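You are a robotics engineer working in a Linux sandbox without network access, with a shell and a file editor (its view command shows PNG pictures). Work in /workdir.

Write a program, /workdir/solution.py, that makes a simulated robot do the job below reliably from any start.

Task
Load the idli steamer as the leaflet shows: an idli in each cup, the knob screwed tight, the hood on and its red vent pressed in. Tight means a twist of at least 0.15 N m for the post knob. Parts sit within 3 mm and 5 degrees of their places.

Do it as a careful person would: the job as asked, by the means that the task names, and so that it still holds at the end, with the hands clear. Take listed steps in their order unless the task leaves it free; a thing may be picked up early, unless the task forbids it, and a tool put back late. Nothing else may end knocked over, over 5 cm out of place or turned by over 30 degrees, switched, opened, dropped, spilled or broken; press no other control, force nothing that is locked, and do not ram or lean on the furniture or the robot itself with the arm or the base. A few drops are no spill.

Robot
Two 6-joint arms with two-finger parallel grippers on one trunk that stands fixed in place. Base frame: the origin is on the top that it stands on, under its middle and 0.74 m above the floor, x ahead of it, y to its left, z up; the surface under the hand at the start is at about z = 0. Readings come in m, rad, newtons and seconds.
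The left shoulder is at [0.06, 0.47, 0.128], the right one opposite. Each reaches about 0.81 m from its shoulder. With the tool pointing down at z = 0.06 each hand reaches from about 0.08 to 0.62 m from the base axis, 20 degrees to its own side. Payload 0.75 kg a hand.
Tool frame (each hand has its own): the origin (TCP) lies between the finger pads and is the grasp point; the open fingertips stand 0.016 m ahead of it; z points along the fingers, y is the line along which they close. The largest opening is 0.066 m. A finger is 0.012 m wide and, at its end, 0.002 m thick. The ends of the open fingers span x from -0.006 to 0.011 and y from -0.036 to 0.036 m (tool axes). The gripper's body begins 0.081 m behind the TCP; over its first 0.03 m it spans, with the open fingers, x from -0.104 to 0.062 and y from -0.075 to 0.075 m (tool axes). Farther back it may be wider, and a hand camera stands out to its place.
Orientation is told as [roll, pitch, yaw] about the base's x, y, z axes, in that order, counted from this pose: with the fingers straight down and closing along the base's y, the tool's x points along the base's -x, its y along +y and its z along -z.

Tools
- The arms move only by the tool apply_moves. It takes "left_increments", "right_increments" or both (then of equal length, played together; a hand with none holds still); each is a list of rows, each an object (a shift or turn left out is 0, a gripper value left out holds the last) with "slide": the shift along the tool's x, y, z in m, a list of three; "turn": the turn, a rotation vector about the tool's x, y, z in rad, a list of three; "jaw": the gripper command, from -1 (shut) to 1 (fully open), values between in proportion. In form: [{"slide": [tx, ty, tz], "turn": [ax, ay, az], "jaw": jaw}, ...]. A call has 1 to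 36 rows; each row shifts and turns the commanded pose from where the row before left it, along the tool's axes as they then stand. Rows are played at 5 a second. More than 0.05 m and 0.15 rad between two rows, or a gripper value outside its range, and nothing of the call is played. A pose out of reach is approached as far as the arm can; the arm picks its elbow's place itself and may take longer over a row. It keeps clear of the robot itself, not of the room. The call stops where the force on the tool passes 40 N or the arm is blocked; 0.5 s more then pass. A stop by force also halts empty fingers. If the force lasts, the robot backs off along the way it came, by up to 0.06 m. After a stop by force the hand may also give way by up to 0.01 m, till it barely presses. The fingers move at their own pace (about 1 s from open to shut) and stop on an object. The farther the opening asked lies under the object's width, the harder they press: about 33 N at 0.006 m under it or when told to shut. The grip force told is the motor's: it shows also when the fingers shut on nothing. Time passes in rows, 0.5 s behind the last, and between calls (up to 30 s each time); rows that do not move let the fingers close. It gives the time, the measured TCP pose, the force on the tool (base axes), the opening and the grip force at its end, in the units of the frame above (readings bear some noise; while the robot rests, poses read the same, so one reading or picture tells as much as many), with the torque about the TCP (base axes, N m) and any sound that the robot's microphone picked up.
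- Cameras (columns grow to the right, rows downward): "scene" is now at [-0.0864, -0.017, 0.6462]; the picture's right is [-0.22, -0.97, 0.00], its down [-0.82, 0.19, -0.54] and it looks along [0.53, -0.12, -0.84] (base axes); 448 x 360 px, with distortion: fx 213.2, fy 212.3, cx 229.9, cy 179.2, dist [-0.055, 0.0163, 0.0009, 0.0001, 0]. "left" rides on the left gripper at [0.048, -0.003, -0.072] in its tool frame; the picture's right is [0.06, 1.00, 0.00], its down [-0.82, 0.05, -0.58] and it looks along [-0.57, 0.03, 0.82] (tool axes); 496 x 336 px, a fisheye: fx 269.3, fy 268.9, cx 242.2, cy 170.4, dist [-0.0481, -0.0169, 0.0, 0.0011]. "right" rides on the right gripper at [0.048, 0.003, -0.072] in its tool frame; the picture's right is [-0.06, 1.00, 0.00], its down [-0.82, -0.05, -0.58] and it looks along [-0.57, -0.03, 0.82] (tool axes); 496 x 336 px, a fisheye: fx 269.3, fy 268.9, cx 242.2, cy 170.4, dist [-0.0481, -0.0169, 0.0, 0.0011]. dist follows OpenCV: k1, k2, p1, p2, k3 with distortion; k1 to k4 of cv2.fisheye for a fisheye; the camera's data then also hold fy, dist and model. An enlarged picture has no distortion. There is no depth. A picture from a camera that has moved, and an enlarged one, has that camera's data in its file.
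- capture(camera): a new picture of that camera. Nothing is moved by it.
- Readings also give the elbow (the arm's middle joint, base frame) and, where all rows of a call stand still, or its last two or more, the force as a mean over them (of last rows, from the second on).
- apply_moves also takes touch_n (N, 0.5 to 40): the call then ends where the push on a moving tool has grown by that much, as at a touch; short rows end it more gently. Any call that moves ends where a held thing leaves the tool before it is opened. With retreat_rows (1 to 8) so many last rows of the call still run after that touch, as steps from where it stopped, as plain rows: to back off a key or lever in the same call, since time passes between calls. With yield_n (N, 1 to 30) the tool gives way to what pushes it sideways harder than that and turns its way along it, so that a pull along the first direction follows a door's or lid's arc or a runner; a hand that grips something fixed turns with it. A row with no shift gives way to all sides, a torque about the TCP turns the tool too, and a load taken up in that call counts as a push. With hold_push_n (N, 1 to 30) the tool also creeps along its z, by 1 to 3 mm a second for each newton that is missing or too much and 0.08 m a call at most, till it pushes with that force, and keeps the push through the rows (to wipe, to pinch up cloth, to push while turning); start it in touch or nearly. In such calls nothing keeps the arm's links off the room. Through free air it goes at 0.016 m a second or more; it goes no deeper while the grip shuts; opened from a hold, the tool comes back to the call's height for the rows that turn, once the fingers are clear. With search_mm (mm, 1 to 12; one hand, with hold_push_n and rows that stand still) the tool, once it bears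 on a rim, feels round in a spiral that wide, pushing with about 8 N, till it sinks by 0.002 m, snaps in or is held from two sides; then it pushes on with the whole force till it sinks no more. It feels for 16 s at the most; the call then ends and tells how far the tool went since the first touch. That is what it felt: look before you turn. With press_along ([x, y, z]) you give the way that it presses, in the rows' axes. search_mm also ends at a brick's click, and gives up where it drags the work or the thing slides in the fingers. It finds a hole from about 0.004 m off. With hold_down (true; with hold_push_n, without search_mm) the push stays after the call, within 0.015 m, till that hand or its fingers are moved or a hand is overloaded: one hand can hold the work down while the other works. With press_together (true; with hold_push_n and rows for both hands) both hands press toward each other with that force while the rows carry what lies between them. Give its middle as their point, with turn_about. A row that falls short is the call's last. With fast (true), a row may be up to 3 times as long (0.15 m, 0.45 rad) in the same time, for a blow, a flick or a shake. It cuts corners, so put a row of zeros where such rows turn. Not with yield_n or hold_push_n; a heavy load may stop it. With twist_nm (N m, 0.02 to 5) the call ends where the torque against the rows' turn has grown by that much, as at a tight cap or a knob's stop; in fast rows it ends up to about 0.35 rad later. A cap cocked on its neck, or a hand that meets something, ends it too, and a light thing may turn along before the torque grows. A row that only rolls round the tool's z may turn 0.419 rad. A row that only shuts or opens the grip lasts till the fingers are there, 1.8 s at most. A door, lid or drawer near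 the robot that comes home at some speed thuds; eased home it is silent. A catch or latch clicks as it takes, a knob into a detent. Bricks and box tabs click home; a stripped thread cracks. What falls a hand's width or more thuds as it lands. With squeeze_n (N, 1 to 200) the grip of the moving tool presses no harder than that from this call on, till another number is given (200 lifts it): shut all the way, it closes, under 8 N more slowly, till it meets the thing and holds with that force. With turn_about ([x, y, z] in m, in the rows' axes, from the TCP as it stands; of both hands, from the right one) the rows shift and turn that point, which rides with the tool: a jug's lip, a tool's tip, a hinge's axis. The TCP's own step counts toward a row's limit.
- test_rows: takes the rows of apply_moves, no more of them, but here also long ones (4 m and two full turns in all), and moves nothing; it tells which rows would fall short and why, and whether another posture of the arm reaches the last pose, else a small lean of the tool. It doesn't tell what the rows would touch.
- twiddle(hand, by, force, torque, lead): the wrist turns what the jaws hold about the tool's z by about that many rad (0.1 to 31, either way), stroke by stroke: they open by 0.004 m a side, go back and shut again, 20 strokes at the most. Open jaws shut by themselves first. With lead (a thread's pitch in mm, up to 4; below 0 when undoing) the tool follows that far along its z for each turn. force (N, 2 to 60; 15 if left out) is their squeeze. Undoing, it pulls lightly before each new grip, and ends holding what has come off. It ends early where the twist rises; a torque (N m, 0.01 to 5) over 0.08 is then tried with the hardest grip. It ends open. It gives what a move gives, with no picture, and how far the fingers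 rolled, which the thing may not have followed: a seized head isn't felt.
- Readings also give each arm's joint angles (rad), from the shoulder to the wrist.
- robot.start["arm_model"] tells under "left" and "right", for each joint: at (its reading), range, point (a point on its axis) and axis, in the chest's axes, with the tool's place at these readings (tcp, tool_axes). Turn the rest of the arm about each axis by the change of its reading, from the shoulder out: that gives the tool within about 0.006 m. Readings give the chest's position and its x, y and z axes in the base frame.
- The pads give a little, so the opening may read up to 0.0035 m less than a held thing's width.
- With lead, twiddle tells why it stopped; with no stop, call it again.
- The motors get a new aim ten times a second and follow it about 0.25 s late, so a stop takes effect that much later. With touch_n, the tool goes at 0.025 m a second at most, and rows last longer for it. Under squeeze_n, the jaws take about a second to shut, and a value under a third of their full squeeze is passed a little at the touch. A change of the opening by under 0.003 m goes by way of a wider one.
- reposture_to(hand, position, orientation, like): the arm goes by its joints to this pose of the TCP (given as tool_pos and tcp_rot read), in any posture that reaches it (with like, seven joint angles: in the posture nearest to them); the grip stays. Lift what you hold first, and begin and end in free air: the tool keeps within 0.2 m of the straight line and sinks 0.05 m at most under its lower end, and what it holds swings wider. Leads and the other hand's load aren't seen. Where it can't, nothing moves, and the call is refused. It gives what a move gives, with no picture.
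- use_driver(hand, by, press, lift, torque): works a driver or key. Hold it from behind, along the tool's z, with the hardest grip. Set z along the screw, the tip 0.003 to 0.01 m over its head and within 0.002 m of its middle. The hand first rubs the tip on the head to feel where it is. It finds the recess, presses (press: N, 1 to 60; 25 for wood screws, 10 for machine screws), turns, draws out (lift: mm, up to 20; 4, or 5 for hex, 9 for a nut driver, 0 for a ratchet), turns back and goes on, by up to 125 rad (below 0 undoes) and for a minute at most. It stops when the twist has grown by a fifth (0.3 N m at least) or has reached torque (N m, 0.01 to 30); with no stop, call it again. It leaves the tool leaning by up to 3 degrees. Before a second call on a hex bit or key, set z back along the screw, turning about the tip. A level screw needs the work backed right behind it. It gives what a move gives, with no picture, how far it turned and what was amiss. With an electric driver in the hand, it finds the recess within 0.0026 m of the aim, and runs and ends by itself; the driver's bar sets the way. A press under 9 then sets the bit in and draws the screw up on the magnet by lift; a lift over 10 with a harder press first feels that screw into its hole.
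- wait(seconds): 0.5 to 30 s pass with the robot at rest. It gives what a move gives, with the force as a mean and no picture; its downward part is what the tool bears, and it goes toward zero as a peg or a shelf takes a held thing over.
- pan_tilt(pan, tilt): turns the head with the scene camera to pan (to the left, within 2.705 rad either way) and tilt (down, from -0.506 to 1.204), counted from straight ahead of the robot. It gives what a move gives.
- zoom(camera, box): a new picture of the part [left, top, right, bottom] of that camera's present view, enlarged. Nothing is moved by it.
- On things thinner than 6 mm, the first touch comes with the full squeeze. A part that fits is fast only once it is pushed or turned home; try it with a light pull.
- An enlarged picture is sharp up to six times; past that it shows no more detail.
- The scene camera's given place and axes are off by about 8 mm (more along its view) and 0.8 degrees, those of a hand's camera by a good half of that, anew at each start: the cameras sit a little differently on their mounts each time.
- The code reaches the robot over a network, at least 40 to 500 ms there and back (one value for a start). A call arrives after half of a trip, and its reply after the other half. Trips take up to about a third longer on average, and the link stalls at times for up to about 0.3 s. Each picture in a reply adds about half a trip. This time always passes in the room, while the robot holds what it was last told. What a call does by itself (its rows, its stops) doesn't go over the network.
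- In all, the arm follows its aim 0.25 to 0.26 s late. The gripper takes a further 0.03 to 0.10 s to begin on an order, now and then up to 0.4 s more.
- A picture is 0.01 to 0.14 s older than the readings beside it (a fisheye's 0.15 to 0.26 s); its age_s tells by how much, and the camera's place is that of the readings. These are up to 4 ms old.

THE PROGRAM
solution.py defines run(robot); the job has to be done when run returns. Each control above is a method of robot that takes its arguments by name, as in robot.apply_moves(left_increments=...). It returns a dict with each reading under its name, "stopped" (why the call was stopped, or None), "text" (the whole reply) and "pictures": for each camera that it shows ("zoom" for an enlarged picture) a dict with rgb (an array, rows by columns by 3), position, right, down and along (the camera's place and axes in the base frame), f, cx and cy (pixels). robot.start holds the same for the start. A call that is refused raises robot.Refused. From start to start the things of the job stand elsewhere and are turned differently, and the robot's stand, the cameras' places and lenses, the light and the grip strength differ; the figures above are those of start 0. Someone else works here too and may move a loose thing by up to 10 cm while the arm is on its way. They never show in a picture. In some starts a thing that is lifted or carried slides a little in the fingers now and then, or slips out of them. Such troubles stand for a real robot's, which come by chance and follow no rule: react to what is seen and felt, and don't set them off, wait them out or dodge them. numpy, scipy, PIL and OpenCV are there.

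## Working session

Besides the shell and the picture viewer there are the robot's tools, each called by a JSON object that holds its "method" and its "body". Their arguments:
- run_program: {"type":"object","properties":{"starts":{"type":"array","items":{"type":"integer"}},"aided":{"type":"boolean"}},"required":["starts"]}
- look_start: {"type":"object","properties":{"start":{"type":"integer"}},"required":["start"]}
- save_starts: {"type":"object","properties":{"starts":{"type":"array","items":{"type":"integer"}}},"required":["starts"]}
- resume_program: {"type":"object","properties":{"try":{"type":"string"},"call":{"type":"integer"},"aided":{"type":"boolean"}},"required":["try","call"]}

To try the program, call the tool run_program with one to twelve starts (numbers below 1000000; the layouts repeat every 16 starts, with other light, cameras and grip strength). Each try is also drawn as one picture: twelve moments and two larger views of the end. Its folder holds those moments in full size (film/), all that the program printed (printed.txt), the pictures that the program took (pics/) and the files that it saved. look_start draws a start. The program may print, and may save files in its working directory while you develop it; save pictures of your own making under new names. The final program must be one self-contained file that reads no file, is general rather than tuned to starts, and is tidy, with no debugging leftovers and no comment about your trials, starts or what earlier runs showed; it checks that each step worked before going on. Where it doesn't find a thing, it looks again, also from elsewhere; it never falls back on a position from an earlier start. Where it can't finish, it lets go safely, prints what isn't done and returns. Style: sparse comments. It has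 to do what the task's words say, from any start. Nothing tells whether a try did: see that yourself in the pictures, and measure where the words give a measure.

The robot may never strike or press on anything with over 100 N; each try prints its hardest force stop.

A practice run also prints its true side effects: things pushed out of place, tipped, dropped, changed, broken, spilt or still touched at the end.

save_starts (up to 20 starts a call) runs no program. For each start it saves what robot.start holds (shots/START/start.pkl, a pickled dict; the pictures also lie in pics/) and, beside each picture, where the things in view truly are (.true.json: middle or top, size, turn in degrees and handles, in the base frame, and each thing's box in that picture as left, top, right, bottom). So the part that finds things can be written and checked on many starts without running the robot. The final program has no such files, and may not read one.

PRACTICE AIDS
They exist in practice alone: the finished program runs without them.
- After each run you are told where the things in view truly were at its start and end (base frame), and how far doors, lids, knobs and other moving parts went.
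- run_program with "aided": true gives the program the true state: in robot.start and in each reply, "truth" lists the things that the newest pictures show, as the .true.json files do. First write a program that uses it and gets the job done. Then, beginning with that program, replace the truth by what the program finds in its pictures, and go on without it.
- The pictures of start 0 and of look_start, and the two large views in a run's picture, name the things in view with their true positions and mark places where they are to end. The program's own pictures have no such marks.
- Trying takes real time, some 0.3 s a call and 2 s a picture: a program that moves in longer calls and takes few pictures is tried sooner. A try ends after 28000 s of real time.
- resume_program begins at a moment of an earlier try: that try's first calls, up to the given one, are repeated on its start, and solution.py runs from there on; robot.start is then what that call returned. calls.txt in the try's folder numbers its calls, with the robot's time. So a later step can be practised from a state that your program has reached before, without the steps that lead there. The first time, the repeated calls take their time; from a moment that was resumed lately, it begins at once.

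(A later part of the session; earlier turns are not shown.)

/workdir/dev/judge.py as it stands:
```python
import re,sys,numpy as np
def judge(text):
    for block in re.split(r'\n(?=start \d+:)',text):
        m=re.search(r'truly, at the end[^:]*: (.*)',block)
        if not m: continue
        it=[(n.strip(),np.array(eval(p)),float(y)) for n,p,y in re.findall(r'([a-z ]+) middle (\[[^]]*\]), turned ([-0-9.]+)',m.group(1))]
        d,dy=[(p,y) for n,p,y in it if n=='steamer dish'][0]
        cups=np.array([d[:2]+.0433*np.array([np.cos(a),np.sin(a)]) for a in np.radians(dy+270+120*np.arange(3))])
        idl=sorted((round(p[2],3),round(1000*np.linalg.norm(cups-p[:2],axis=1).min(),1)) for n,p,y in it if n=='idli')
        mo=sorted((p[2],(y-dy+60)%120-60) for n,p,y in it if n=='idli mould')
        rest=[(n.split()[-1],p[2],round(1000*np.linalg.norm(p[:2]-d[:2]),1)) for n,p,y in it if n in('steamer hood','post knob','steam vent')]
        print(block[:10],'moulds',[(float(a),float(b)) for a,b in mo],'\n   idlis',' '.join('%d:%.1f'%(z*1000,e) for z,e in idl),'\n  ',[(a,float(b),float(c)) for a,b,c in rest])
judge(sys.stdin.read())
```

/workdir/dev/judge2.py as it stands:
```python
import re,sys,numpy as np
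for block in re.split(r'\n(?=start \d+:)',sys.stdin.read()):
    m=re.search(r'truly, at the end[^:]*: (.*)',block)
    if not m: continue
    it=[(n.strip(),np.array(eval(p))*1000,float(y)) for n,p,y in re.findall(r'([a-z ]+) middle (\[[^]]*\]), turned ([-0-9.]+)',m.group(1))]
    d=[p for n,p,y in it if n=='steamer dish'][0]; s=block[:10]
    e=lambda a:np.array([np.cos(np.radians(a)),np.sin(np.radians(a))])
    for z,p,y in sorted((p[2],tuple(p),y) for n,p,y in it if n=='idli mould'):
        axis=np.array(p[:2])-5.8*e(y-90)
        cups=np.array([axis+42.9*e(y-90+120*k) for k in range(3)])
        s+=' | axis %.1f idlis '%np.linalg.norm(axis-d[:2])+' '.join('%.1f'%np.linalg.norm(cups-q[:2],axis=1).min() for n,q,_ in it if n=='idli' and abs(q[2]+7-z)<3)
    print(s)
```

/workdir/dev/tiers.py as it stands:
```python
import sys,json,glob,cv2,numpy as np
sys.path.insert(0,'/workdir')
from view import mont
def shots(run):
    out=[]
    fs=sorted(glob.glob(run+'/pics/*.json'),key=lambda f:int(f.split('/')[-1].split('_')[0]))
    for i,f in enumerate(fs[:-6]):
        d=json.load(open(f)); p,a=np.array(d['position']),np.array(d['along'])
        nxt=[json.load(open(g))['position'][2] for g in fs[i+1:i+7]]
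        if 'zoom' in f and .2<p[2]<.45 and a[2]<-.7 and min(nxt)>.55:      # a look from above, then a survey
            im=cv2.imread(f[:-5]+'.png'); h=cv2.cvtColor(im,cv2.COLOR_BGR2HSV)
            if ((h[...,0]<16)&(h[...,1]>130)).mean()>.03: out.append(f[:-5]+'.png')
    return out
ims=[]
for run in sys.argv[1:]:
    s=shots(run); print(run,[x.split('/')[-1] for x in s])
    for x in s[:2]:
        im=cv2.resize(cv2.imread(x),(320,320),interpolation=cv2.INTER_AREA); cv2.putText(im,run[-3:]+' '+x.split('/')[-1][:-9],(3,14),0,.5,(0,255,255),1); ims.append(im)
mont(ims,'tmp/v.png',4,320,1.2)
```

{"method": "run_program", "body": {"starts": [318,319,320,321,322,323,324,325,326,327,328,329], "aided": false}}

```text
start 318: the program ran to its end; ended at 1306 s after 673 calls; force stops 0; side effects: none; picture: runs/061_start318/film.png
truly, at the start (base frame, m): steamer dish middle [0.325, -0.11, 0.079], turned -90.0 degrees; idli mould middle [0.229, 0.06, 0.021], turned -90.0 degrees; idli middle [0.202, -0.468, 0.015], turned -6.0 degrees; idli middle [0.121, -0.354, 0.011], turned 63.0 degrees; idli middle [0.088, -0.194, 0.011], turned -157.0 degrees; idli mould middle [0.25, 0.217, 0.021], turned -55.0 degrees; idli middle [0.226, -0.262, 0.015], turned 121.0 degrees; idli middle [0.452, -0.478, 0.011], turned -171.0 degrees; idli middle [0.464, -0.159, 0.011], turned 87.0 degrees; idli mould middle [0.427, 0.227, 0.021], turned -97.0 degrees; idli middle [0.342, -0.348, 0.015], turned -27.0 degrees; idli middle [0.31, -0.466, 0.015], turned 85.0 degrees; idli middle [0.47, -0.301, 0.011], turned 73.0 degrees; steamer hood middle [0.46, 0.05, 0.088], turned -90.0 degrees; post knob middle [0.086, -0.078, 0.011], turned 77.0 degrees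; steam vent middle [0.191, -0.078, 0.012], turned -13.0 degrees
truly, at the end (base frame, m): steamer dish middle [0.318, -0.115, 0.079], turned -89.0 degrees; idli mould middle [0.312, -0.115, 0.041], turned -90.0 degrees; idli middle [0.343, -0.079, 0.118], turned -114.0 degrees; idli middle [0.277, -0.114, 0.118], turned 150.0 degrees; idli middle [0.275, -0.115, 0.076], turned 150.0 degrees; idli mould middle [0.312, -0.115, 0.083], turned -90.0 degrees; idli middle [0.34, -0.078, 0.076], turned 157.0 degrees; idli middle [0.275, -0.114, 0.034], turned -118.0 degrees; idli mould middle [0.322, -0.11, 0.125], turned 148.0 degrees; idli middle [0.34, -0.151, 0.076], turned 33.0 degrees; idli middle [0.339, -0.155, 0.118], turned 167.0 degrees; idli middle [0.34, -0.153, 0.034], turned 109.0 degrees; steamer hood middle [0.318, -0.116, 0.11], turned -95.0 degrees; post knob middle [0.318, -0.115, 0.157], turned 38.0 degrees; steam vent middle [0.318, -0.116, 0.2], turned -5.0 degrees; filter lid middle [0.255, 0.395, 0.014], turned -90.0 degrees
check tier: an idli does not sit in its cup

start 319: the program ran to its end; ended at 956 s after 571 calls; force stops 0; side effects: none; picture: runs/061_start319/film.png
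truly, at the start (base frame, m): steamer dish middle [0.325, -0.11, 0.079], turned -90.0 degrees; idli mould middle [0.229, 0.06, 0.021], turned -90.0 degrees; idli middle [0.271, -0.271, 0.015], turned -88.0 degrees; idli middle [0.225, -0.395, 0.015], turned -3.0 degrees; idli middle [0.319, -0.37, 0.015], turned 165.0 degrees; idli mould middle [0.25, 0.217, 0.021], turned -55.0 degrees; idli middle [0.07, -0.177, 0.011], turned 87.0 degrees; idli middle [0.463, -0.253, 0.011], turned -135.0 degrees; idli middle [0.454, -0.356, 0.011], turned 129.0 degrees; idli mould middle [0.415, 0.227, 0.021], turned -110.0 degrees; idli middle [0.287, -0.469, 0.016], turned 10.0 degrees; idli middle [0.083, -0.3, 0.011], turned -136.0 degrees; idli middle [0.368, -0.443, 0.015], turned -90.0 degrees; steamer hood middle [0.46, 0.05, 0.088], turned -90.0 degrees; post knob middle [0.122, -0.014, 0.011], turned -124.0 degrees; steam vent middle [0.141, -0.11, 0.012], turned -149.0 degrees
truly, at the end (base frame, m): steamer dish middle [0.319, -0.116, 0.079], turned -90.0 degrees; idli mould middle [0.313, -0.116, 0.041], turned -91.0 degrees; idli middle [0.276, -0.115, 0.034], turned -10.0 degrees; idli middle [0.277, -0.115, 0.118], turned 104.0 degrees; idli middle [0.275, -0.115, 0.076], turned 170.0 degrees; idli mould middle [0.313, -0.115, 0.083], turned -90.0 degrees; idli middle [0.34, -0.153, 0.076], turned 88.0 degrees; idli middle [0.341, -0.078, 0.034], turned 33.0 degrees; idli middle [0.341, -0.153, 0.034], turned 168.0 degrees; idli mould middle [0.322, -0.11, 0.125], turned 149.0 degrees; idli middle [0.341, -0.154, 0.118], turned 109.0 degrees; idli middle [0.341, -0.078, 0.118], turned 37.0 degrees; idli middle [0.342, -0.079, 0.076], turned -9.0 degrees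; steamer hood middle [0.319, -0.116, 0.11], turned -87.0 degrees; post knob middle [0.319, -0.116, 0.157], turned 156.0 degrees; steam vent middle [0.319, -0.116, 0.2], turned -172.0 degrees

start 320: the program ran to its end; ended at 1132 s after 546 calls; force stops 0; side effects: none; picture: runs/061_start320/film.png
truly, at the start (base frame, m): steamer dish middle [0.4, -0.222, 0.079], turned -95.0 degrees; idli mould middle [0.279, -0.04, 0.021], turned -90.0 degrees; idli middle [0.307, -0.391, 0.015], turned -17.0 degrees; idli middle [0.185, -0.346, 0.013], turned -63.0 degrees; idli middle [0.496, -0.427, 0.013], turned 153.0 degrees; idli mould middle [0.3, 0.117, 0.021], turned -55.0 degrees; idli middle [0.119, -0.229, 0.011], turned -82.0 degrees; idli middle [0.34, -0.465, 0.015], turned -90.0 degrees; idli middle [0.41, -0.541, 0.015], turned 166.0 degrees; idli mould middle [0.469, 0.123, 0.021], turned -97.0 degrees; idli middle [0.405, -0.385, 0.015], turned 92.0 degrees; idli middle [0.418, -0.465, 0.015], turned -90.0 degrees; idli middle [0.028, -0.307, 0.011], turned -42.0 degrees; steamer hood middle [0.51, -0.05, 0.088], turned -90.0 degrees; post knob middle [0.249, -0.161, 0.011], turned 43.0 degrees; steam vent middle [0.534, -0.34, 0.012], turned -64.0 degrees
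truly, at the end (base frame, m): steamer dish middle [0.394, -0.221, 0.079], turned -97.0 degrees; idli mould middle [0.389, -0.22, 0.041], turned -97.0 degrees; idli middle [0.411, -0.26, 0.076], turned -52.0 degrees; idli middle [0.411, -0.261, 0.034], turned -124.0 degrees; idli middle [0.352, -0.216, 0.034], turned -175.0 degrees; idli mould middle [0.388, -0.221, 0.083], turned -97.0 degrees; idli middle [0.42, -0.186, 0.118], turned -65.0 degrees; idli middle [0.41, -0.261, 0.118], turned -112.0 degrees; idli middle [0.352, -0.215, 0.076], turned -144.0 degrees; idli mould middle [0.388, -0.22, 0.125], turned -97.0 degrees; idli middle [0.421, -0.188, 0.034], turned -9.0 degrees; idli middle [0.42, -0.186, 0.076], turned -73.0 degrees; idli middle [0.35, -0.216, 0.118], turned -161.0 degrees; steamer hood middle [0.394, -0.221, 0.11], turned -101.0 degrees; post knob middle [0.394, -0.221, 0.157], turned 35.0 degrees; steam vent middle [0.394, -0.221, 0.2], turned -32.0 degrees

start 321: the program ran to its end; ended at 1012 s after 570 calls; force stops 0; side effects: none; picture: runs/061_start321/film.png
truly, at the start (base frame, m): steamer dish middle [0.375, -0.16, 0.079], turned -90.0 degrees; idli mould middle [0.279, 0.01, 0.021], turned -90.0 degrees; idli middle [0.521, -0.496, 0.011], turned -162.0 degrees; idli middle [0.24, -0.46, 0.015], turned 163.0 degrees; idli middle [0.065, -0.185, 0.011], turned -143.0 degrees; idli mould middle [0.3, 0.167, 0.021], turned -55.0 degrees; idli middle [0.512, -0.184, 0.011], turned 76.0 degrees; idli middle [0.264, -0.324, 0.015], turned -99.0 degrees; idli middle [0.44, -0.392, 0.015], turned -91.0 degrees; idli mould middle [0.463, 0.194, 0.021], turned -100.0 degrees; idli middle [0.338, -0.416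, 0.015], turned 102.0 degrees; idli middle [0.528, -0.374, 0.011], turned -79.0 degrees; idli middle [0.412, -0.31, 0.016], turned -141.0 degrees; steamer hood middle [0.51, 0.0, 0.088], turned -90.0 degrees; post knob middle [0.221, -0.097, 0.011], turned -2.0 degrees; steam vent middle [0.157, -0.086, 0.012], turned 61.0 degrees
truly, at the end (base frame, m): steamer dish middle [0.368, -0.166, 0.079], turned -93.0 degrees; idli mould middle [0.362, -0.165, 0.041], turned -93.0 degrees; idli middle [0.387, -0.205, 0.076], turned -101.0 degrees; idli middle [0.393, -0.13, 0.118], turned 55.0 degrees; idli middle [0.326, -0.162, 0.118], turned 135.0 degrees; idli mould middle [0.362, -0.166, 0.083], turned -93.0 degrees; idli middle [0.325, -0.163, 0.034], turned 95.0 degrees; idli middle [0.387, -0.204, 0.034], turned -146.0 degrees; idli mould middle [0.372, -0.16, 0.125], turned 146.0 degrees; idli middle [0.388, -0.204, 0.118], turned 174.0 degrees; idli middle [0.326, -0.163, 0.076], turned -40.0 degrees; steamer hood middle [0.368, -0.166, 0.11], turned -89.0 degrees; post knob middle [0.368, -0.166, 0.157], turned -41.0 degrees; steam vent middle [0.368, -0.166, 0.2], turned 31.0 degrees; steel platter middle [0.34, -0.415, 0.006], turned -90.0 degrees; filter lid middle [0.305, 0.345, 0.014], turned -90.0 degrees
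fill cup: the right arm was stopped: stopped in row 12 (right hand): the held thing left the tool; the commanded pose is now the measured one
put aside: the idli is not in the fingers

start 322: the program ran to its end; ended at 1042 s after 589 calls; force stops 0; side effects: none; picture: runs/061_start322/film.png
truly, at the start (base frame, m): steamer dish middle [0.322, -0.121, 0.079], turned -91.0 degrees; idli mould middle [0.229, 0.06, 0.021], turned -90.0 degrees; idli middle [0.185, -0.292, 0.015], turned 106.0 degrees; idli middle [0.467, -0.184, 0.011], turned -126.0 degrees; idli middle [0.301, -0.485, 0.016], turned 91.0 degrees; idli mould middle [0.25, 0.217, 0.021], turned -55.0 degrees; idli middle [0.284, -0.303, 0.015], turned -89.0 degrees; idli middle [0.029, -0.265, 0.011], turned -153.0 degrees; idli middle [0.349, -0.277, 0.015], turned -177.0 degrees; idli mould middle [0.415, 0.227, 0.021], turned -110.0 degrees; idli middle [0.443, -0.446, 0.013], turned -73.0 degrees; idli middle [0.321, -0.383, 0.015], turned 66.0 degrees; idli middle [0.459, -0.361, 0.011], turned -77.0 degrees; steamer hood middle [0.46, 0.05, 0.088], turned -90.0 degrees; post knob middle [0.086, -0.162, 0.011], turned -101.0 degrees; steam vent middle [0.455, -0.098, 0.012], turned -118.0 degrees
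truly, at the end (base frame, m): steamer dish middle [0.318, -0.152, 0.079], turned -92.0 degrees; idli mould middle [0.312, -0.152, 0.041], turned -93.0 degrees; idli middle [0.275, -0.149, 0.118], turned 6.0 degrees; idli middle [0.342, -0.117, 0.034], turned 132.0 degrees; idli middle [0.338, -0.191, 0.118], turned -169.0 degrees; idli mould middle [0.312, -0.152, 0.083], turned -93.0 degrees; idli middle [0.341, -0.115, 0.076], turned -92.0 degrees; idli middle [0.343, -0.114, 0.118], turned 8.0 degrees; idli middle [0.274, -0.149, 0.034], turned 177.0 degrees; idli mould middle [0.321, -0.147, 0.125], turned 147.0 degrees; idli middle [0.339, -0.189, 0.076], turned 0.0 degrees; idli middle [0.275, -0.149, 0.076], turned 75.0 degrees; idli middle [0.337, -0.191, 0.034], turned -24.0 degrees; steamer hood middle [0.317, -0.153, 0.11], turned -90.0 degrees; post knob middle [0.318, -0.152, 0.157], turned -146.0 degrees; steam vent middle [0.317, -0.153, 0.2], turned 150.0 degrees
calibrate: something was moved while the cameras were checked

start 323: the program ran to its end; ended at 1133 s after 614 calls; force stops 0; side effects: none; picture: runs/061_start323/film.png
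truly, at the start (base frame, m): steamer dish middle [0.345, -0.12, 0.079], turned -91.0 degrees; idli mould middle [0.242, 0.058, 0.021], turned -89.0 degrees; idli middle [0.206, -0.35, 0.015], turned -96.0 degrees; idli middle [0.366, -0.449, 0.015], turned 34.0 degrees; idli middle [0.055, -0.177, 0.011], turned 95.0 degrees; idli mould middle [0.25, 0.217, 0.021], turned -55.0 degrees; idli middle [0.086, -0.298, 0.011], turned 143.0 degrees; idli middle [0.29, -0.365, 0.015], turned -90.0 degrees; idli middle [0.227, -0.446, 0.015], turned 25.0 degrees; idli mould middle [0.418, 0.264, 0.021], turned -97.0 degrees; idli middle [-0.009, -0.317, 0.011], turned 121.0 degrees; idli middle [0.368, -0.365, 0.015], turned -90.0 degrees; idli middle [0.466, -0.334, 0.011], turned 35.0 degrees; steamer hood middle [0.46, 0.05, 0.088], turned -90.0 degrees; post knob middle [0.484, -0.147, 0.011], turned -91.0 degrees; steam vent middle [0.092, -0.028, 0.012], turned -61.0 degrees
truly, at the end (base frame, m): steamer dish middle [0.342, -0.139, 0.079], turned -103.0 degrees; idli mould middle [0.336, -0.138, 0.041], turned -103.0 degrees; idli middle [0.299, -0.13, 0.118], turned -24.0 degrees; idli middle [0.355, -0.18, 0.076], turned 82.0 degrees; idli mould middle [0.336, -0.138, 0.083], turned -103.0 degrees; idli middle [0.299, -0.129, 0.034], turned 167.0 degrees; idli middle [0.355, -0.18, 0.118], turned -39.0 degrees; idli middle [0.372, -0.108, 0.118], turned -98.0 degrees; idli mould middle [0.346, -0.135, 0.125], turned 136.0 degrees; idli middle [0.299, -0.13, 0.076], turned 122.0 degrees; idli middle [0.355, -0.18, 0.034], turned 68.0 degrees; steamer hood middle [0.341, -0.14, 0.11], turned -98.0 degrees; post knob middle [0.342, -0.139, 0.157], turned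 -16.0 degrees; steam vent middle [0.341, -0.14, 0.2], turned -135.0 degrees; filter lid middle [0.255, 0.395, 0.014], turned -90.0 degrees; steel platter middle [0.29, -0.365, 0.006], turned -90.0 degrees

start 324: the program ran to its end; ended at 1006 s after 601 calls; force stops 0; side effects: none; picture: runs/061_start324/film.png
truly, at the start (base frame, m): steamer dish middle [0.375, -0.11, 0.079], turned -90.0 degrees; idli mould middle [0.279, 0.06, 0.021], turned -90.0 degrees; idli middle [0.058, -0.322, 0.011], turned -55.0 degrees; idli middle [0.258, -0.412, 0.015], turned -57.0 degrees; idli middle [0.153, -0.352, 0.011], turned -173.0 degrees; idli mould middle [0.3, 0.217, 0.021], turned -55.0 degrees; idli middle [0.51, -0.208, 0.011], turned -8.0 degrees; idli middle [0.287, -0.277, 0.015], turned 163.0 degrees; idli middle [0.394, -0.276, 0.015], turned 161.0 degrees; idli mould middle [0.465, 0.227, 0.021], turned -110.0 degrees; idli middle [0.519, -0.429, 0.011], turned 66.0 degrees; idli middle [0.52, -0.297, 0.011], turned 71.0 degrees; idli middle [0.419, -0.461, 0.015], turned 2.0 degrees; steamer hood middle [0.51, 0.05, 0.088], turned -90.0 degrees; post knob middle [0.144, -0.24, 0.011], turned 142.0 degrees; steam vent middle [0.529, -0.145, 0.012], turned -178.0 degrees
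truly, at the end (base frame, m): steamer dish middle [0.369, -0.117, 0.079], turned -91.0 degrees; idli mould middle [0.363, -0.118, 0.041], turned -91.0 degrees; idli middle [0.39, -0.154, 0.118], turned 176.0 degrees; idli middle [0.393, -0.079, 0.118], turned -177.0 degrees; idli middle [0.326, -0.115, 0.118], turned 117.0 degrees; idli mould middle [0.363, -0.117, 0.083], turned -91.0 degrees; idli middle [0.391, -0.156, 0.034], turned 17.0 degrees; idli middle [0.326, -0.116, 0.076], turned 152.0 degrees; idli mould middle [0.372, -0.112, 0.125], turned 148.0 degrees; idli middle [0.326, -0.116, 0.034], turned 104.0 degrees; idli middle [0.39, -0.154, 0.076], turned 82.0 degrees; steamer hood middle [0.369, -0.117, 0.11], turned -107.0 degrees; post knob middle [0.369, -0.117, 0.157], turned 104.0 degrees; steam vent middle [0.369, -0.117, 0.2], turned 113.0 degrees; filter lid middle [0.305, 0.395, 0.014], turned -90.0 degrees; steel platter middle [0.34, -0.365, 0.006], turned -90.0 degrees
stack mould: the mould is not in the fingers

start 325: the program ran to its end; ended at 1000 s after 557 calls; force stops 0; side effects: none; picture: runs/061_start325/film.png
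truly, at the start (base frame, m): steamer dish middle [0.375, -0.16, 0.079], turned -90.0 degrees; idli mould middle [0.279, 0.01, 0.021], turned -90.0 degrees; idli middle [0.245, -0.327, 0.015], turned -89.0 degrees; idli middle [0.219, -0.496, 0.016], turned -56.0 degrees; idli middle [0.099, -0.174, 0.011], turned -145.0 degrees; idli mould middle [0.3, 0.167, 0.021], turned -55.0 degrees; idli middle [0.398, -0.335, 0.015], turned -149.0 degrees; idli middle [0.167, -0.294, 0.013], turned -114.0 degrees; idli middle [0.316, -0.453, 0.015], turned -84.0 degrees; idli mould middle [0.467, 0.193, 0.021], turned -97.0 degrees; idli middle [0.509, -0.406, 0.011], turned 97.0 degrees; idli middle [0.408, -0.472, 0.015], turned -101.0 degrees; idli middle [0.511, -0.536, 0.011], turned -57.0 degrees; steamer hood middle [0.51, 0.0, 0.088], turned -90.0 degrees; post knob middle [0.23, -0.152, 0.011], turned -37.0 degrees; steam vent middle [0.522, -0.194, 0.012], turned -12.0 degrees
truly, at the end (base frame, m): steamer dish middle [0.368, -0.164, 0.079], turned -88.0 degrees; idli mould middle [0.362, -0.164, 0.041], turned -90.0 degrees; idli middle [0.39, -0.201, 0.076], turned -131.0 degrees; idli middle [0.39, -0.125, 0.118], turned -153.0 degrees; idli middle [0.39, -0.2, 0.118], turned -151.0 degrees; idli mould middle [0.362, -0.164, 0.083], turned -89.0 degrees; idli middle [0.389, -0.127, 0.034], turned 84.0 degrees; idli middle [0.39, -0.201, 0.034], turned -169.0 degrees; idli middle [0.325, -0.164, 0.118], turned -52.0 degrees; idli mould middle [0.371, -0.158, 0.125], turned 151.0 degrees; idli middle [0.325, -0.165, 0.076], turned -65.0 degrees; idli middle [0.325, -0.163, 0.034], turned 6.0 degrees; steamer hood middle [0.367, -0.164, 0.11], turned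 -91.0 degrees; post knob middle [0.368, -0.164, 0.157], turned -131.0 degrees; steam vent middle [0.367, -0.164, 0.2], turned 17.0 degrees; steel platter middle [0.322, -0.403, 0.006], turned -89.0 degrees

start 326: the program ran to its end; ended at 1011 s after 598 calls; force stops 0; side effects: none; picture: runs/061_start326/film.png
truly, at the start (base frame, m): steamer dish middle [0.325, -0.11, 0.079], turned -90.0 degrees; idli mould middle [0.229, 0.06, 0.021], turned -90.0 degrees; idli middle [0.308, -0.277, 0.015], turned 50.0 degrees; idli middle [0.084, -0.164, 0.011], turned 148.0 degrees; idli middle [0.014, -0.262, 0.011], turned -161.0 degrees; idli mould middle [0.25, 0.217, 0.021], turned -55.0 degrees; idli middle [0.459, -0.258, 0.011], turned 5.0 degrees; idli middle [0.29, -0.365, 0.015], turned -90.0 degrees; idli middle [0.393, -0.442, 0.015], turned -118.0 degrees; idli mould middle [0.42, 0.244, 0.021], turned -102.0 degrees; idli middle [0.445, -0.35, 0.013], turned -29.0 degrees; idli middle [0.135, -0.305, 0.013], turned 71.0 degrees; idli middle [0.472, -0.108, 0.011], turned 14.0 degrees; steamer hood middle [0.46, 0.05, 0.088], turned -90.0 degrees; post knob middle [0.076, -0.071, 0.011], turned -108.0 degrees; steam vent middle [0.155, -0.077, 0.012], turned -151.0 degrees
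truly, at the end (base frame, m): steamer dish middle [0.319, -0.126, 0.079], turned -99.0 degrees; idli mould middle [0.322, -0.121, 0.041], turned 141.0 degrees; idli middle [0.275, -0.119, 0.076], turned 36.0 degrees; idli middle [0.346, -0.091, 0.118], turned -20.0 degrees; idli mould middle [0.312, -0.125, 0.083], turned -99.0 degrees; idli middle [0.333, -0.165, 0.034], turned 34.0 degrees; idli middle [0.334, -0.165, 0.118], turned -37.0 degrees; idli middle [0.333, -0.166, 0.076], turned -39.0 degrees; idli mould middle [0.322, -0.121, 0.125], turned 141.0 degrees; idli middle [0.275, -0.118, 0.034], turned -5.0 degrees; idli middle [0.276, -0.118, 0.118], turned 121.0 degrees; steamer hood middle [0.318, -0.126, 0.11], turned -95.0 degrees; post knob middle [0.319, -0.126, 0.157], turned -69.0 degrees; steam vent middle [0.318, -0.126, 0.2], turned -153.0 degrees; filter lid middle [0.255, 0.395, 0.014], turned -90.0 degrees; steel platter middle [0.29, -0.365, 0.006], turned -90.0 degrees
stack mould: the mould is not in the fingers

start 327: the program ran to its end; ended at 966 s after 568 calls; force stops 0; side effects: none; picture: runs/061_start327/film.png
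truly, at the start (base frame, m): steamer dish middle [0.325, -0.11, 0.079], turned -90.0 degrees; idli mould middle [0.229, 0.06, 0.021], turned -90.0 degrees; idli middle [0.325, -0.452, 0.015], turned 159.0 degrees; idli middle [0.182, -0.068, 0.011], turned -178.0 degrees; idli middle [0.012, -0.227, 0.011], turned -124.0 degrees; idli mould middle [0.25, 0.217, 0.021], turned -55.0 degrees; idli middle [0.467, -0.32, 0.011], turned -25.0 degrees; idli middle [0.29, -0.365, 0.015], turned -90.0 degrees; idli middle [0.194, -0.426, 0.015], turned 74.0 degrees; idli mould middle [0.415, 0.227, 0.021], turned -110.0 degrees; idli middle [0.101, -0.181, 0.011], turned 64.0 degrees; idli middle [0.446, -0.416, 0.013], turned -23.0 degrees; idli middle [0.298, -0.283, 0.015], turned -170.0 degrees; steamer hood middle [0.46, 0.05, 0.088], turned -90.0 degrees; post knob middle [0.083, -0.078, 0.011], turned -36.0 degrees; steam vent middle [0.336, 0.06, 0.012], turned 33.0 degrees
truly, at the end (base frame, m): steamer dish middle [0.321, -0.117, 0.079], turned -93.0 degrees; idli mould middle [0.315, -0.117, 0.041], turned -93.0 degrees; idli middle [0.342, -0.155, 0.118], turned -126.0 degrees; idli middle [0.277, -0.114, 0.118], turned 161.0 degrees; idli mould middle [0.316, -0.116, 0.083], turned -93.0 degrees; idli middle [0.342, -0.155, 0.034], turned 23.0 degrees; idli middle [0.345, -0.08, 0.118], turned -46.0 degrees; idli mould middle [0.324, -0.111, 0.125], turned 147.0 degrees; idli middle [0.278, -0.113, 0.076], turned 10.0 degrees; idli middle [0.279, -0.114, 0.034], turned 27.0 degrees; idli middle [0.341, -0.153, 0.076], turned -121.0 degrees; steamer hood middle [0.321, -0.117, 0.11], turned -91.0 degrees; post knob middle [0.321, -0.117, 0.157], turned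 -89.0 degrees; steam vent middle [0.321, -0.117, 0.2], turned 89.0 degrees; filter lid middle [0.255, 0.395, 0.014], turned -90.0 degrees; steel platter middle [0.29, -0.365, 0.006], turned -90.0 degrees

start 328: the program ran to its end; ended at 980 s after 589 calls; force stops 0; side effects: none; picture: runs/061_start328/film.png
truly, at the start (base frame, m): steamer dish middle [0.375, -0.16, 0.079], turned -90.0 degrees; idli mould middle [0.279, 0.01, 0.021], turned -90.0 degrees; idli middle [0.262, -0.337, 0.015], turned -90.0 degrees; idli middle [0.24, -0.471, 0.015], turned -99.0 degrees; idli middle [0.516, -0.367, 0.011], turned 180.0 degrees; idli mould middle [0.232, 0.167, 0.021], turned -35.0 degrees; idli middle [0.336, -0.511, 0.015], turned 167.0 degrees; idli middle [0.51, -0.514, 0.011], turned 81.0 degrees; idli middle [0.421, -0.338, 0.015], turned -178.0 degrees; idli mould middle [0.465, 0.223, 0.021], turned -91.0 degrees; idli middle [0.514, -0.171, 0.011], turned -82.0 degrees; idli middle [0.155, -0.238, 0.011], turned 98.0 degrees; idli middle [0.516, -0.267, 0.011], turned 28.0 degrees; steamer hood middle [0.51, 0.0, 0.088], turned -90.0 degrees; post knob middle [0.225, -0.126, 0.011], turned 1.0 degrees; steam vent middle [0.158, -0.378, 0.012], turned -115.0 degrees
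truly, at the end (base frame, m): steamer dish middle [0.371, -0.165, 0.079], turned -92.0 degrees; idli mould middle [0.365, -0.165, 0.041], turned -92.0 degrees; idli middle [0.391, -0.203, 0.034], turned -138.0 degrees; idli middle [0.396, -0.127, 0.118], turned 154.0 degrees; idli middle [0.328, -0.162, 0.076], turned -169.0 degrees; idli mould middle [0.365, -0.164, 0.083], turned -92.0 degrees; idli middle [0.391, -0.202, 0.118], turned -104.0 degrees; idli middle [0.329, -0.164, 0.034], turned 139.0 degrees; idli middle [0.39, -0.204, 0.076], turned 149.0 degrees; idli mould middle [0.374, -0.16, 0.125], turned 148.0 degrees; idli middle [0.327, -0.164, 0.118], turned 97.0 degrees; steamer hood middle [0.371, -0.165, 0.11], turned -89.0 degrees; post knob middle [0.371, -0.165, 0.157], turned 1.0 degrees; steam vent middle [0.371, -0.165, 0.2], turned 37.0 degrees; steel platter middle [0.34, -0.415, 0.006], turned -90.0 degrees; filter lid middle [0.305, 0.345, 0.014], turned -90.0 degrees
fill cup: the idli is not where it was
fill cup: the right arm was stopped: stopped in row 2 (right hand): the held thing left the tool; the commanded pose is now the measured one
put aside: the idli is not in the fingers

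start 329: the program ran to its end; ended at 1081 s after 638 calls; force stops 0; side effects: none; picture: runs/061_start329/film.png
truly, at the start (base frame, m): steamer dish middle [0.325, -0.11, 0.079], turned -90.0 degrees; idli mould middle [0.229, 0.06, 0.021], turned -90.0 degrees; idli middle [0.394, -0.265, 0.016], turned -46.0 degrees; idli middle [0.29, -0.25, 0.015], turned -24.0 degrees; idli middle [0.199, -0.436, 0.015], turned 62.0 degrees; idli mould middle [0.25, 0.217, 0.021], turned -55.0 degrees; idli middle [0.092, -0.306, 0.011], turned 13.0 degrees; idli middle [0.289, -0.348, 0.015], turned -91.0 degrees; idli middle [0.107, -0.152, 0.011], turned 106.0 degrees; idli mould middle [0.415, 0.227, 0.021], turned -110.0 degrees; idli middle [0.317, -0.416, 0.015], turned -85.0 degrees; idli middle [0.367, -0.349, 0.015], turned -91.0 degrees; idli middle [0.472, -0.43, 0.011], turned 48.0 degrees; steamer hood middle [0.46, 0.05, 0.088], turned -90.0 degrees; post knob middle [0.076, 0.025, 0.011], turned -163.0 degrees; steam vent middle [0.465, -0.225, 0.012], turned -29.0 degrees
truly, at the end (base frame, m): steamer dish middle [0.318, -0.116, 0.079], turned -92.0 degrees; idli mould middle [0.312, -0.116, 0.041], turned -92.0 degrees; idli middle [0.338, -0.079, 0.034], turned 116.0 degrees; idli middle [0.337, -0.154, 0.034], turned -30.0 degrees; idli middle [0.277, -0.113, 0.118], turned 171.0 degrees; idli mould middle [0.321, -0.12, 0.083], turned 29.0 degrees; idli middle [0.342, -0.078, 0.118], turned -178.0 degrees; idli middle [0.338, -0.153, 0.118], turned -23.0 degrees; idli middle [0.339, -0.153, 0.076], turned 112.0 degrees; idli mould middle [0.321, -0.111, 0.125], turned 147.0 degrees; idli middle [0.342, -0.079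, 0.076], turned -12.0 degrees; idli middle [0.275, -0.114, 0.076], turned -67.0 degrees; idli middle [0.274, -0.113, 0.034], turned 95.0 degrees; steamer hood middle [0.318, -0.115, 0.11], turned -87.0 degrees; post knob middle [0.318, -0.116, 0.157], turned -139.0 degrees; steam vent middle [0.318, -0.115, 0.2], turned -14.0 degrees
stack mould: the mould is not where it was
fill cup: the right arm was stopped: stopped in row 5 (right hand): the held thing left the tool; the commanded pose is now the measured one
put aside: the idli is not in the fingers
```

```bash
cd /workdir && cat > tmp/r061.txt <<'E'
start 318: x
truly, at the end (base frame, m): steamer dish middle [0.318, -0.115, 0.079], turned -89.0 degrees; idli mould middle [0.312, -0.115, 0.041], turned -90.0 degrees; idli middle [0.343, -0.079, 0.118], turned -114.0 degrees; idli middle [0.277, -0.114, 0.118], turned 150.0 degrees; idli middle [0.275, -0.115, 0.076], turned 150.0 degrees; idli mould middle [0.312, -0.115, 0.083], turned -90.0 degrees; idli middle [0.34, -0.078, 0.076], turned 157.0 degrees; idli middle [0.275, -0.114, 0.034], turned -118.0 degrees; idli mould middle [0.322, -0.11, 0.125], turned 148.0 degrees; idli middle [0.34, -0.151, 0.076], turned 33.0 degrees; idli middle [0.339, -0.155, 0.118], turned 167.0 degrees; idli middle [0.34, -0.153, 0.034], turned 109.0 degrees; steamer hood middle [0.318, -0.116, 0.11], turned -95.0 degrees; post knob middle [0.318, -0.115, 0.157], turned 38.0 degrees; steam vent middle [0.318, -0.116, 0.2], turned -5.0 degrees
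start 319: x
truly, at the end (base frame, m): steamer dish middle [0.319, -0.116, 0.079], turned -90.0 degrees; idli mould middle [0.313, -0.116, 0.041], turned -91.0 degrees; idli middle [0.276, -0.115, 0.034], turned -10.0 degrees; idli middle [0.277, -0.115, 0.118], turned 104.0 degrees; idli middle [0.275, -0.115, 0.076], turned 170.0 degrees; idli mould middle [0.313, -0.115, 0.083], turned -90.0 degrees; idli middle [0.34, -0.153, 0.076], turned 88.0 degrees; idli middle [0.341, -0.078, 0.034], turned 33.0 degrees; idli middle [0.341, -0.153, 0.034], turned 168.0 degrees; idli mould middle [0.322, -0.11, 0.125], turned 149.0 degrees; idli middle [0.341, -0.154, 0.118], turned 109.0 degrees; idli middle [0.341, -0.078, 0.118], turned 37.0 degrees; idli middle [0.342, -0.079, 0.076], turned -9.0 degrees; steamer hood middle [0.319, -0.116, 0.11], turned -87.0 degrees; post knob middle [0.319, -0.116, 0.157], turned 156.0 degrees; steam vent middle [0.319, -0.116, 0.2], turned -172.0 degrees
start 320: x
truly, at the end (base frame, m): steamer dish middle [0.394, -0.221, 0.079], turned -97.0 degrees; idli mould middle [0.389, -0.22, 0.041], turned -97.0 degrees; idli middle [0.411, -0.26, 0.076], turned -52.0 degrees; idli middle [0.411, -0.261, 0.034], turned -124.0 degrees; idli middle [0.352, -0.216, 0.034], turned -175.0 degrees; idli mould middle [0.388, -0.221, 0.083], turned -97.0 degrees; idli middle [0.42, -0.186, 0.118], turned -65.0 degrees; idli middle [0.41, -0.261, 0.118], turned -112.0 degrees; idli middle [0.352, -0.215, 0.076], turned -144.0 degrees; idli mould middle [0.388, -0.22, 0.125], turned -97.0 degrees; idli middle [0.421, -0.188, 0.034], turned -9.0 degrees; idli middle [0.42, -0.186, 0.076], turned -73.0 degrees; idli middle [0.35, -0.216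, 0.118], turned -161.0 degrees; steamer hood middle [0.394, -0.221, 0.11], turned -101.0 degrees; post knob middle [0.394, -0.221, 0.157], turned 35.0 degrees; steam vent middle [0.394, -0.221, 0.2], turned -32.0 degrees
start 321: x
truly, at the end (base frame, m): steamer dish middle [0.368, -0.166, 0.079], turned -93.0 degrees; idli mould middle [0.362, -0.165, 0.041], turned -93.0 degrees; idli middle [0.387, -0.205, 0.076], turned -101.0 degrees; idli middle [0.393, -0.13, 0.118], turned 55.0 degrees; idli middle [0.326, -0.162, 0.118], turned 135.0 degrees; idli mould middle [0.362, -0.166, 0.083], turned -93.0 degrees; idli middle [0.325, -0.163, 0.034], turned 95.0 degrees; idli middle [0.387, -0.204, 0.034], turned -146.0 degrees; idli mould middle [0.372, -0.16, 0.125], turned 146.0 degrees; idli middle [0.388, -0.204, 0.118], turned 174.0 degrees; idli middle [0.326, -0.163, 0.076], turned -40.0 degrees; steamer hood middle [0.368, -0.166, 0.11], turned -89.0 degrees; post knob middle [0.368, -0.166, 0.157], turned -41.0 degrees; steam vent middle [0.368, -0.166, 0.2], turned 31.0 degrees
start 322: x
truly, at the end (base frame, m): steamer dish middle [0.318, -0.152, 0.079], turned -92.0 degrees; idli mould middle [0.312, -0.152, 0.041], turned -93.0 degrees; idli middle [0.275, -0.149, 0.118], turned 6.0 degrees; idli middle [0.342, -0.117, 0.034], turned 132.0 degrees; idli middle [0.338, -0.191, 0.118], turned -169.0 degrees; idli mould middle [0.312, -0.152, 0.083], turned -93.0 degrees; idli middle [0.341, -0.115, 0.076], turned -92.0 degrees; idli middle [0.343, -0.114, 0.118], turned 8.0 degrees; idli middle [0.274, -0.149, 0.034], turned 177.0 degrees; idli mould middle [0.321, -0.147, 0.125], turned 147.0 degrees; idli middle [0.339, -0.189, 0.076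], turned 0.0 degrees; idli middle [0.275, -0.149, 0.076], turned 75.0 degrees; idli middle [0.337, -0.191, 0.034], turned -24.0 degrees; steamer hood middle [0.317, -0.153, 0.11], turned -90.0 degrees; post knob middle [0.318, -0.152, 0.157], turned -146.0 degrees; steam vent middle [0.317, -0.153, 0.2], turned 150.0 degrees
start 323: x
truly, at the end (base frame, m): steamer dish middle [0.342, -0.139, 0.079], turned -103.0 degrees; idli mould middle [0.336, -0.138, 0.041], turned -103.0 degrees; idli middle [0.299, -0.13, 0.118], turned -24.0 degrees; idli middle [0.355, -0.18, 0.076], turned 82.0 degrees; idli mould middle [0.336, -0.138, 0.083], turned -103.0 degrees; idli middle [0.299, -0.129, 0.034], turned 167.0 degrees; idli middle [0.355, -0.18, 0.118], turned -39.0 degrees; idli middle [0.372, -0.108, 0.118], turned -98.0 degrees; idli mould middle [0.346, -0.135, 0.125], turned 136.0 degrees; idli middle [0.299, -0.13, 0.076], turned 122.0 degrees; idli middle [0.355, -0.18, 0.034], turned 68.0 degrees; steamer hood middle [0.341, -0.14, 0.11], turned -98.0 degrees; post knob middle [0.342, -0.139, 0.157], turned -16.0 degrees; steam vent middle [0.341, -0.14, 0.2], turned -135.0 degrees
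start 324: x
truly, at the end (base frame, m): steamer dish middle [0.369, -0.117, 0.079], turned -91.0 degrees; idli mould middle [0.363, -0.118, 0.041], turned -91.0 degrees; idli middle [0.39, -0.154, 0.118], turned 176.0 degrees; idli middle [0.393, -0.079, 0.118], turned -177.0 degrees; idli middle [0.326, -0.115, 0.118], turned 117.0 degrees; idli mould middle [0.363, -0.117, 0.083], turned -91.0 degrees; idli middle [0.391, -0.156, 0.034], turned 17.0 degrees; idli middle [0.326, -0.116, 0.076], turned 152.0 degrees; idli mould middle [0.372, -0.112, 0.125], turned 148.0 degrees; idli middle [0.326, -0.116, 0.034], turned 104.0 degrees; idli middle [0.39, -0.154, 0.076], turned 82.0 degrees; steamer hood middle [0.369, -0.117, 0.11], turned -107.0 degrees; post knob middle [0.369, -0.117, 0.157], turned 104.0 degrees; steam vent middle [0.369, -0.117, 0.2], turned 113.0 degrees
start 325: x
truly, at the end (base frame, m): steamer dish middle [0.368, -0.164, 0.079], turned -88.0 degrees; idli mould middle [0.362, -0.164, 0.041], turned -90.0 degrees; idli middle [0.39, -0.201, 0.076], turned -131.0 degrees; idli middle [0.39, -0.125, 0.118], turned -153.0 degrees; idli middle [0.39, -0.2, 0.118], turned -151.0 degrees; idli mould middle [0.362, -0.164, 0.083], turned -89.0 degrees; idli middle [0.389, -0.127, 0.034], turned 84.0 degrees; idli middle [0.39, -0.201, 0.034], turned -169.0 degrees; idli middle [0.325, -0.164, 0.118], turned -52.0 degrees; idli mould middle [0.371, -0.158, 0.125], turned 151.0 degrees; idli middle [0.325, -0.165, 0.076], turned -65.0 degrees; idli middle [0.325, -0.163, 0.034], turned 6.0 degrees; steamer hood middle [0.367, -0.164, 0.11], turned -91.0 degrees; post knob middle [0.368, -0.164, 0.157], turned -131.0 degrees; steam vent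 middle [0.367, -0.164, 0.2], turned 17.0 degrees
start 326: x
truly, at the end (base frame, m): steamer dish middle [0.319, -0.126, 0.079], turned -99.0 degrees; idli mould middle [0.322, -0.121, 0.041], turned 141.0 degrees; idli middle [0.275, -0.119, 0.076], turned 36.0 degrees; idli middle [0.346, -0.091, 0.118], turned -20.0 degrees; idli mould middle [0.312, -0.125, 0.083], turned -99.0 degrees; idli middle [0.333, -0.165, 0.034], turned 34.0 degrees; idli middle [0.334, -0.165, 0.118], turned -37.0 degrees; idli middle [0.333, -0.166, 0.076], turned -39.0 degrees; idli mould middle [0.322, -0.121, 0.125], turned 141.0 degrees; idli middle [0.275, -0.118, 0.034], turned -5.0 degrees; idli middle [0.276, -0.118, 0.118], turned 121.0 degrees; steamer hood middle [0.318, -0.126, 0.11], turned -95.0 degrees; post knob middle [0.319, -0.126, 0.157], turned -69.0 degrees; steam vent middle [0.318, -0.126, 0.2], turned -153.0 degrees
start 327: x
truly, at the end (base frame, m): steamer dish middle [0.321, -0.117, 0.079], turned -93.0 degrees; idli mould middle [0.315, -0.117, 0.041], turned -93.0 degrees; idli middle [0.342, -0.155, 0.118], turned -126.0 degrees; idli middle [0.277, -0.114, 0.118], turned 161.0 degrees; idli mould middle [0.316, -0.116, 0.083], turned -93.0 degrees; idli middle [0.342, -0.155, 0.034], turned 23.0 degrees; idli middle [0.345, -0.08, 0.118], turned -46.0 degrees; idli mould middle [0.324, -0.111, 0.125], turned 147.0 degrees; idli middle [0.278, -0.113, 0.076], turned 10.0 degrees; idli middle [0.279, -0.114, 0.034], turned 27.0 degrees; idli middle [0.341, -0.153, 0.076], turned -121.0 degrees; steamer hood middle [0.321, -0.117, 0.11], turned -91.0 degrees; post knob middle [0.321, -0.117, 0.157], turned -89.0 degrees; steam vent middle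 [0.321, -0.117, 0.2], turned 89.0 degrees
start 328: x
truly, at the end (base frame, m): steamer dish middle [0.371, -0.165, 0.079], turned -92.0 degrees; idli mould middle [0.365, -0.165, 0.041], turned -92.0 degrees; idli middle [0.391, -0.203, 0.034], turned -138.0 degrees; idli middle [0.396, -0.127, 0.118], turned 154.0 degrees; idli middle [0.328, -0.162, 0.076], turned -169.0 degrees; idli mould middle [0.365, -0.164, 0.083], turned -92.0 degrees; idli middle [0.391, -0.202, 0.118], turned -104.0 degrees; idli middle [0.329, -0.164, 0.034], turned 139.0 degrees; idli middle [0.39, -0.204, 0.076], turned 149.0 degrees; idli mould middle [0.374, -0.16, 0.125], turned 148.0 degrees; idli middle [0.327, -0.164, 0.118], turned 97.0 degrees; steamer hood middle [0.371, -0.165, 0.11], turned -89.0 degrees; post knob middle [0.371, -0.165, 0.157], turned 1.0 degrees; steam vent middle [0.371, -0.165, 0.2], turned 37.0 degrees
start 329: x
truly, at the end (base frame, m): steamer dish middle [0.318, -0.116, 0.079], turned -92.0 degrees; idli mould middle [0.312, -0.116, 0.041], turned -92.0 degrees; idli middle [0.338, -0.079, 0.034], turned 116.0 degrees; idli middle [0.337, -0.154, 0.034], turned -30.0 degrees; idli middle [0.277, -0.113, 0.118], turned 171.0 degrees; idli mould middle [0.321, -0.12, 0.083], turned 29.0 degrees; idli middle [0.342, -0.078, 0.118], turned -178.0 degrees; idli middle [0.338, -0.153, 0.118], turned -23.0 degrees; idli middle [0.339, -0.153, 0.076], turned 112.0 degrees; idli mould middle [0.321, -0.111, 0.125], turned 147.0 degrees; idli middle [0.342, -0.079, 0.076], turned -12.0 degrees; idli middle [0.275, -0.114, 0.076], turned -67.0 degrees; idli middle [0.274, -0.113, 0.034], turned 95.0 degrees; steamer hood middle [0.318, -0.115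, 0.11], turned -87.0 degrees; post knob middle [0.318, -0.116, 0.157], turned -139.0 degrees; steam vent middle [0.318, -0.115, 0.2], turned -14.0 degrees
E
python3 dev/judge.py < tmp/r061.txt | grep -v hood; python3 dev/judge.py < tmp/r061.txt | grep hood | sort | uniq -c; python3 dev/judge2.py < tmp/r061.txt; python3 dev/tiers.py runs/061_start{318,321,323,324,325,326,327,328,329}
```

```text
start 318: moulds [(0.041, -1.0), (0.083, -1.0), (0.125, -3.0)] 
   idlis 34:0.9 34:1.8 76:0.8 76:1.2 76:1.3 118:2.9 118:3.2 118:4.4 
start 319: moulds [(0.041, -1.0), (0.083, 0.0), (0.125, -1.0)] 
   idlis 34:0.6 34:0.6 34:1.0 76:0.8 76:1.2 76:1.4 118:0.6 118:0.6 118:1.6 
start 320: moulds [(0.041, 0.0), (0.083, 0.0), (0.125, 0.0)] 
   idlis 34:0.2 34:1.0 34:1.8 76:0.4 76:0.9 76:1.2 118:0.4 118:0.9 118:1.1 
start 321: moulds [(0.041, 0.0), (0.083, 0.0), (0.125, -1.0)] 
   idlis 34:0.8 34:0.9 76:0.8 76:1.4 118:0.7 118:1.5 118:2.1 
start 322: moulds [(0.041, -1.0), (0.083, -1.0), (0.125, -1.0)] 
   idlis 34:1.5 34:1.7 34:2.0 76:0.3 76:1.4 76:1.5 118:0.8 118:1.5 118:2.4 
start 323: moulds [(0.041, 0.0), (0.083, 0.0), (0.125, -1.0)] 
   idlis 34:0.5 34:0.9 76:0.5 76:1.1 118:0.5 118:0.8 118:1.1 
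start 324: moulds [(0.041, 0.0), (0.083, 0.0), (0.125, -1.0)] 
   idlis 34:0.4 34:1.5 76:0.4 76:0.9 118:0.9 118:1.3 118:1.9 
start 325: moulds [(0.041, -2.0), (0.083, -1.0), (0.125, -1.0)] 
   idlis 34:1.0 34:1.4 34:2.5 76:0.6 76:1.0 118:1.2 118:1.5 118:1.8 
start 326: moulds [(0.041, 0.0), (0.083, 0.0), (0.125, 0.0)] 
   idlis 34:1.7 34:2.1 76:1.3 76:1.6 118:1.2 118:1.4 118:1.5 
start 327: moulds [(0.041, 0.0), (0.083, 0.0), (0.125, 0.0)] 
   idlis 34:1.4 34:1.5 76:1.8 76:2.6 118:0.8 118:1.1 118:1.5 
start 328: moulds [(0.041, 0.0), (0.083, 0.0), (0.125, 0.0)] 
   idlis 34:0.4 34:1.4 76:1.5 76:1.5 118:0.9 118:1.3 118:2.4 
start 329: moulds [(0.041, 0.0), (0.083, 1.0), (0.125, -1.0)] 
   idlis 34:1.3 34:1.7 34:3.0 76:0.6 76:1.1 76:1.4 118:1.3 118:1.7 118:2.7 
      6    [('hood', 0.11, 0.0), ('knob', 0.157, 0.0), ('vent', 0.2, 0.0)]
      4    [('hood', 0.11, 1.0), ('knob', 0.157, 0.0), ('vent', 0.2, 1.0)]
      2    [('hood', 0.11, 1.4), ('knob', 0.157, 0.0), ('vent', 0.2, 1.4)]
start 318: | axis 0.2 idlis 1.0 1.1 | axis 0.2 idlis 0.1 0.8 1.4 | axis 0.9 idlis 1.4 1.1 2.2
start 319: | axis 0.2 idlis 0.4 1.3 1.5 | axis 1.0 idlis 0.9 0.9 2.1 | axis 1.0 idlis 1.2 1.9 0.2
start 320: | axis 0.8 idlis 1.0 0.6 1.6 | axis 0.7 idlis 1.3 1.7 1.5 | axis 0.4 idlis 0.6 1.0 1.3
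start 321: | axis 0.7 idlis 0.1 0.5 | axis 0.4 idlis 0.5 1.5 | axis 1.4 idlis 0.8 0.2 0.8
start 322: | axis 0.4 idlis 1.1 1.4 0.5 | axis 0.4 idlis 1.3 2.3 1.1 | axis 0.2 idlis 0.6 1.1 2.6
start 323: | axis 0.5 idlis 1.1 0.9 | axis 0.5 idlis 0.9 0.9 | axis 0.2 idlis 1.8 1.3 0.4
start 324: | axis 1.1 idlis 1.5 1.4 | axis 0.2 idlis 0.4 0.7 | axis 0.1 idlis 1.2 2.0 0.4
start 325: | axis 0.2 idlis 0.3 0.8 1.0 | axis 0.2 idlis 0.3 0.4 | axis 0.9 idlis 1.2 0.3 0.3
start 326: | axis 0.8 idlis 0.9 1.3 | axis 1.3 idlis 0.4 0.1 | axis 0.8 idlis 1.3 0.6 0.8
start 327: | axis 0.4 idlis 1.8 1.5 | axis 1.1 idlis 1.4 1.6 | axis 1.1 idlis 1.9 1.1 0.8
start 328: | axis 0.3 idlis 0.1 1.1 | axis 0.8 idlis 0.7 2.1 | axis 0.1 idlis 2.8 0.8 1.2
start 329: | axis 0.3 idlis 2.7 0.9 1.9 | axis 1.1 idlis 0.6 1.9 0.3 | axis 0.2 idlis 2.1 2.0 1.3
runs/061_start318 ['184_zoom.png', '288_zoom.png', '440_zoom.png', '596_zoom.png']
runs/061_start321 ['178_zoom.png', '278_zoom.png', '532_zoom.png']
runs/061_start323 ['175_zoom.png', '291_zoom.png', '585_zoom.png']
runs/061_start324 ['175_zoom.png', '306_zoom.png', '551_zoom.png']
runs/061_start325 ['179_zoom.png', '279_zoom.png', '512_zoom.png']
runs/061_start326 ['210_zoom.png', '316_zoom.png', '555_zoom.png']
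runs/061_start327 ['179_zoom.png', '286_zoom.png', '526_zoom.png']
runs/061_start328 ['210_zoom.png', '313_zoom.png', '558_zoom.png']
runs/061_start329 ['229_zoom.png', '322_zoom.png', '549_zoom.png']
```

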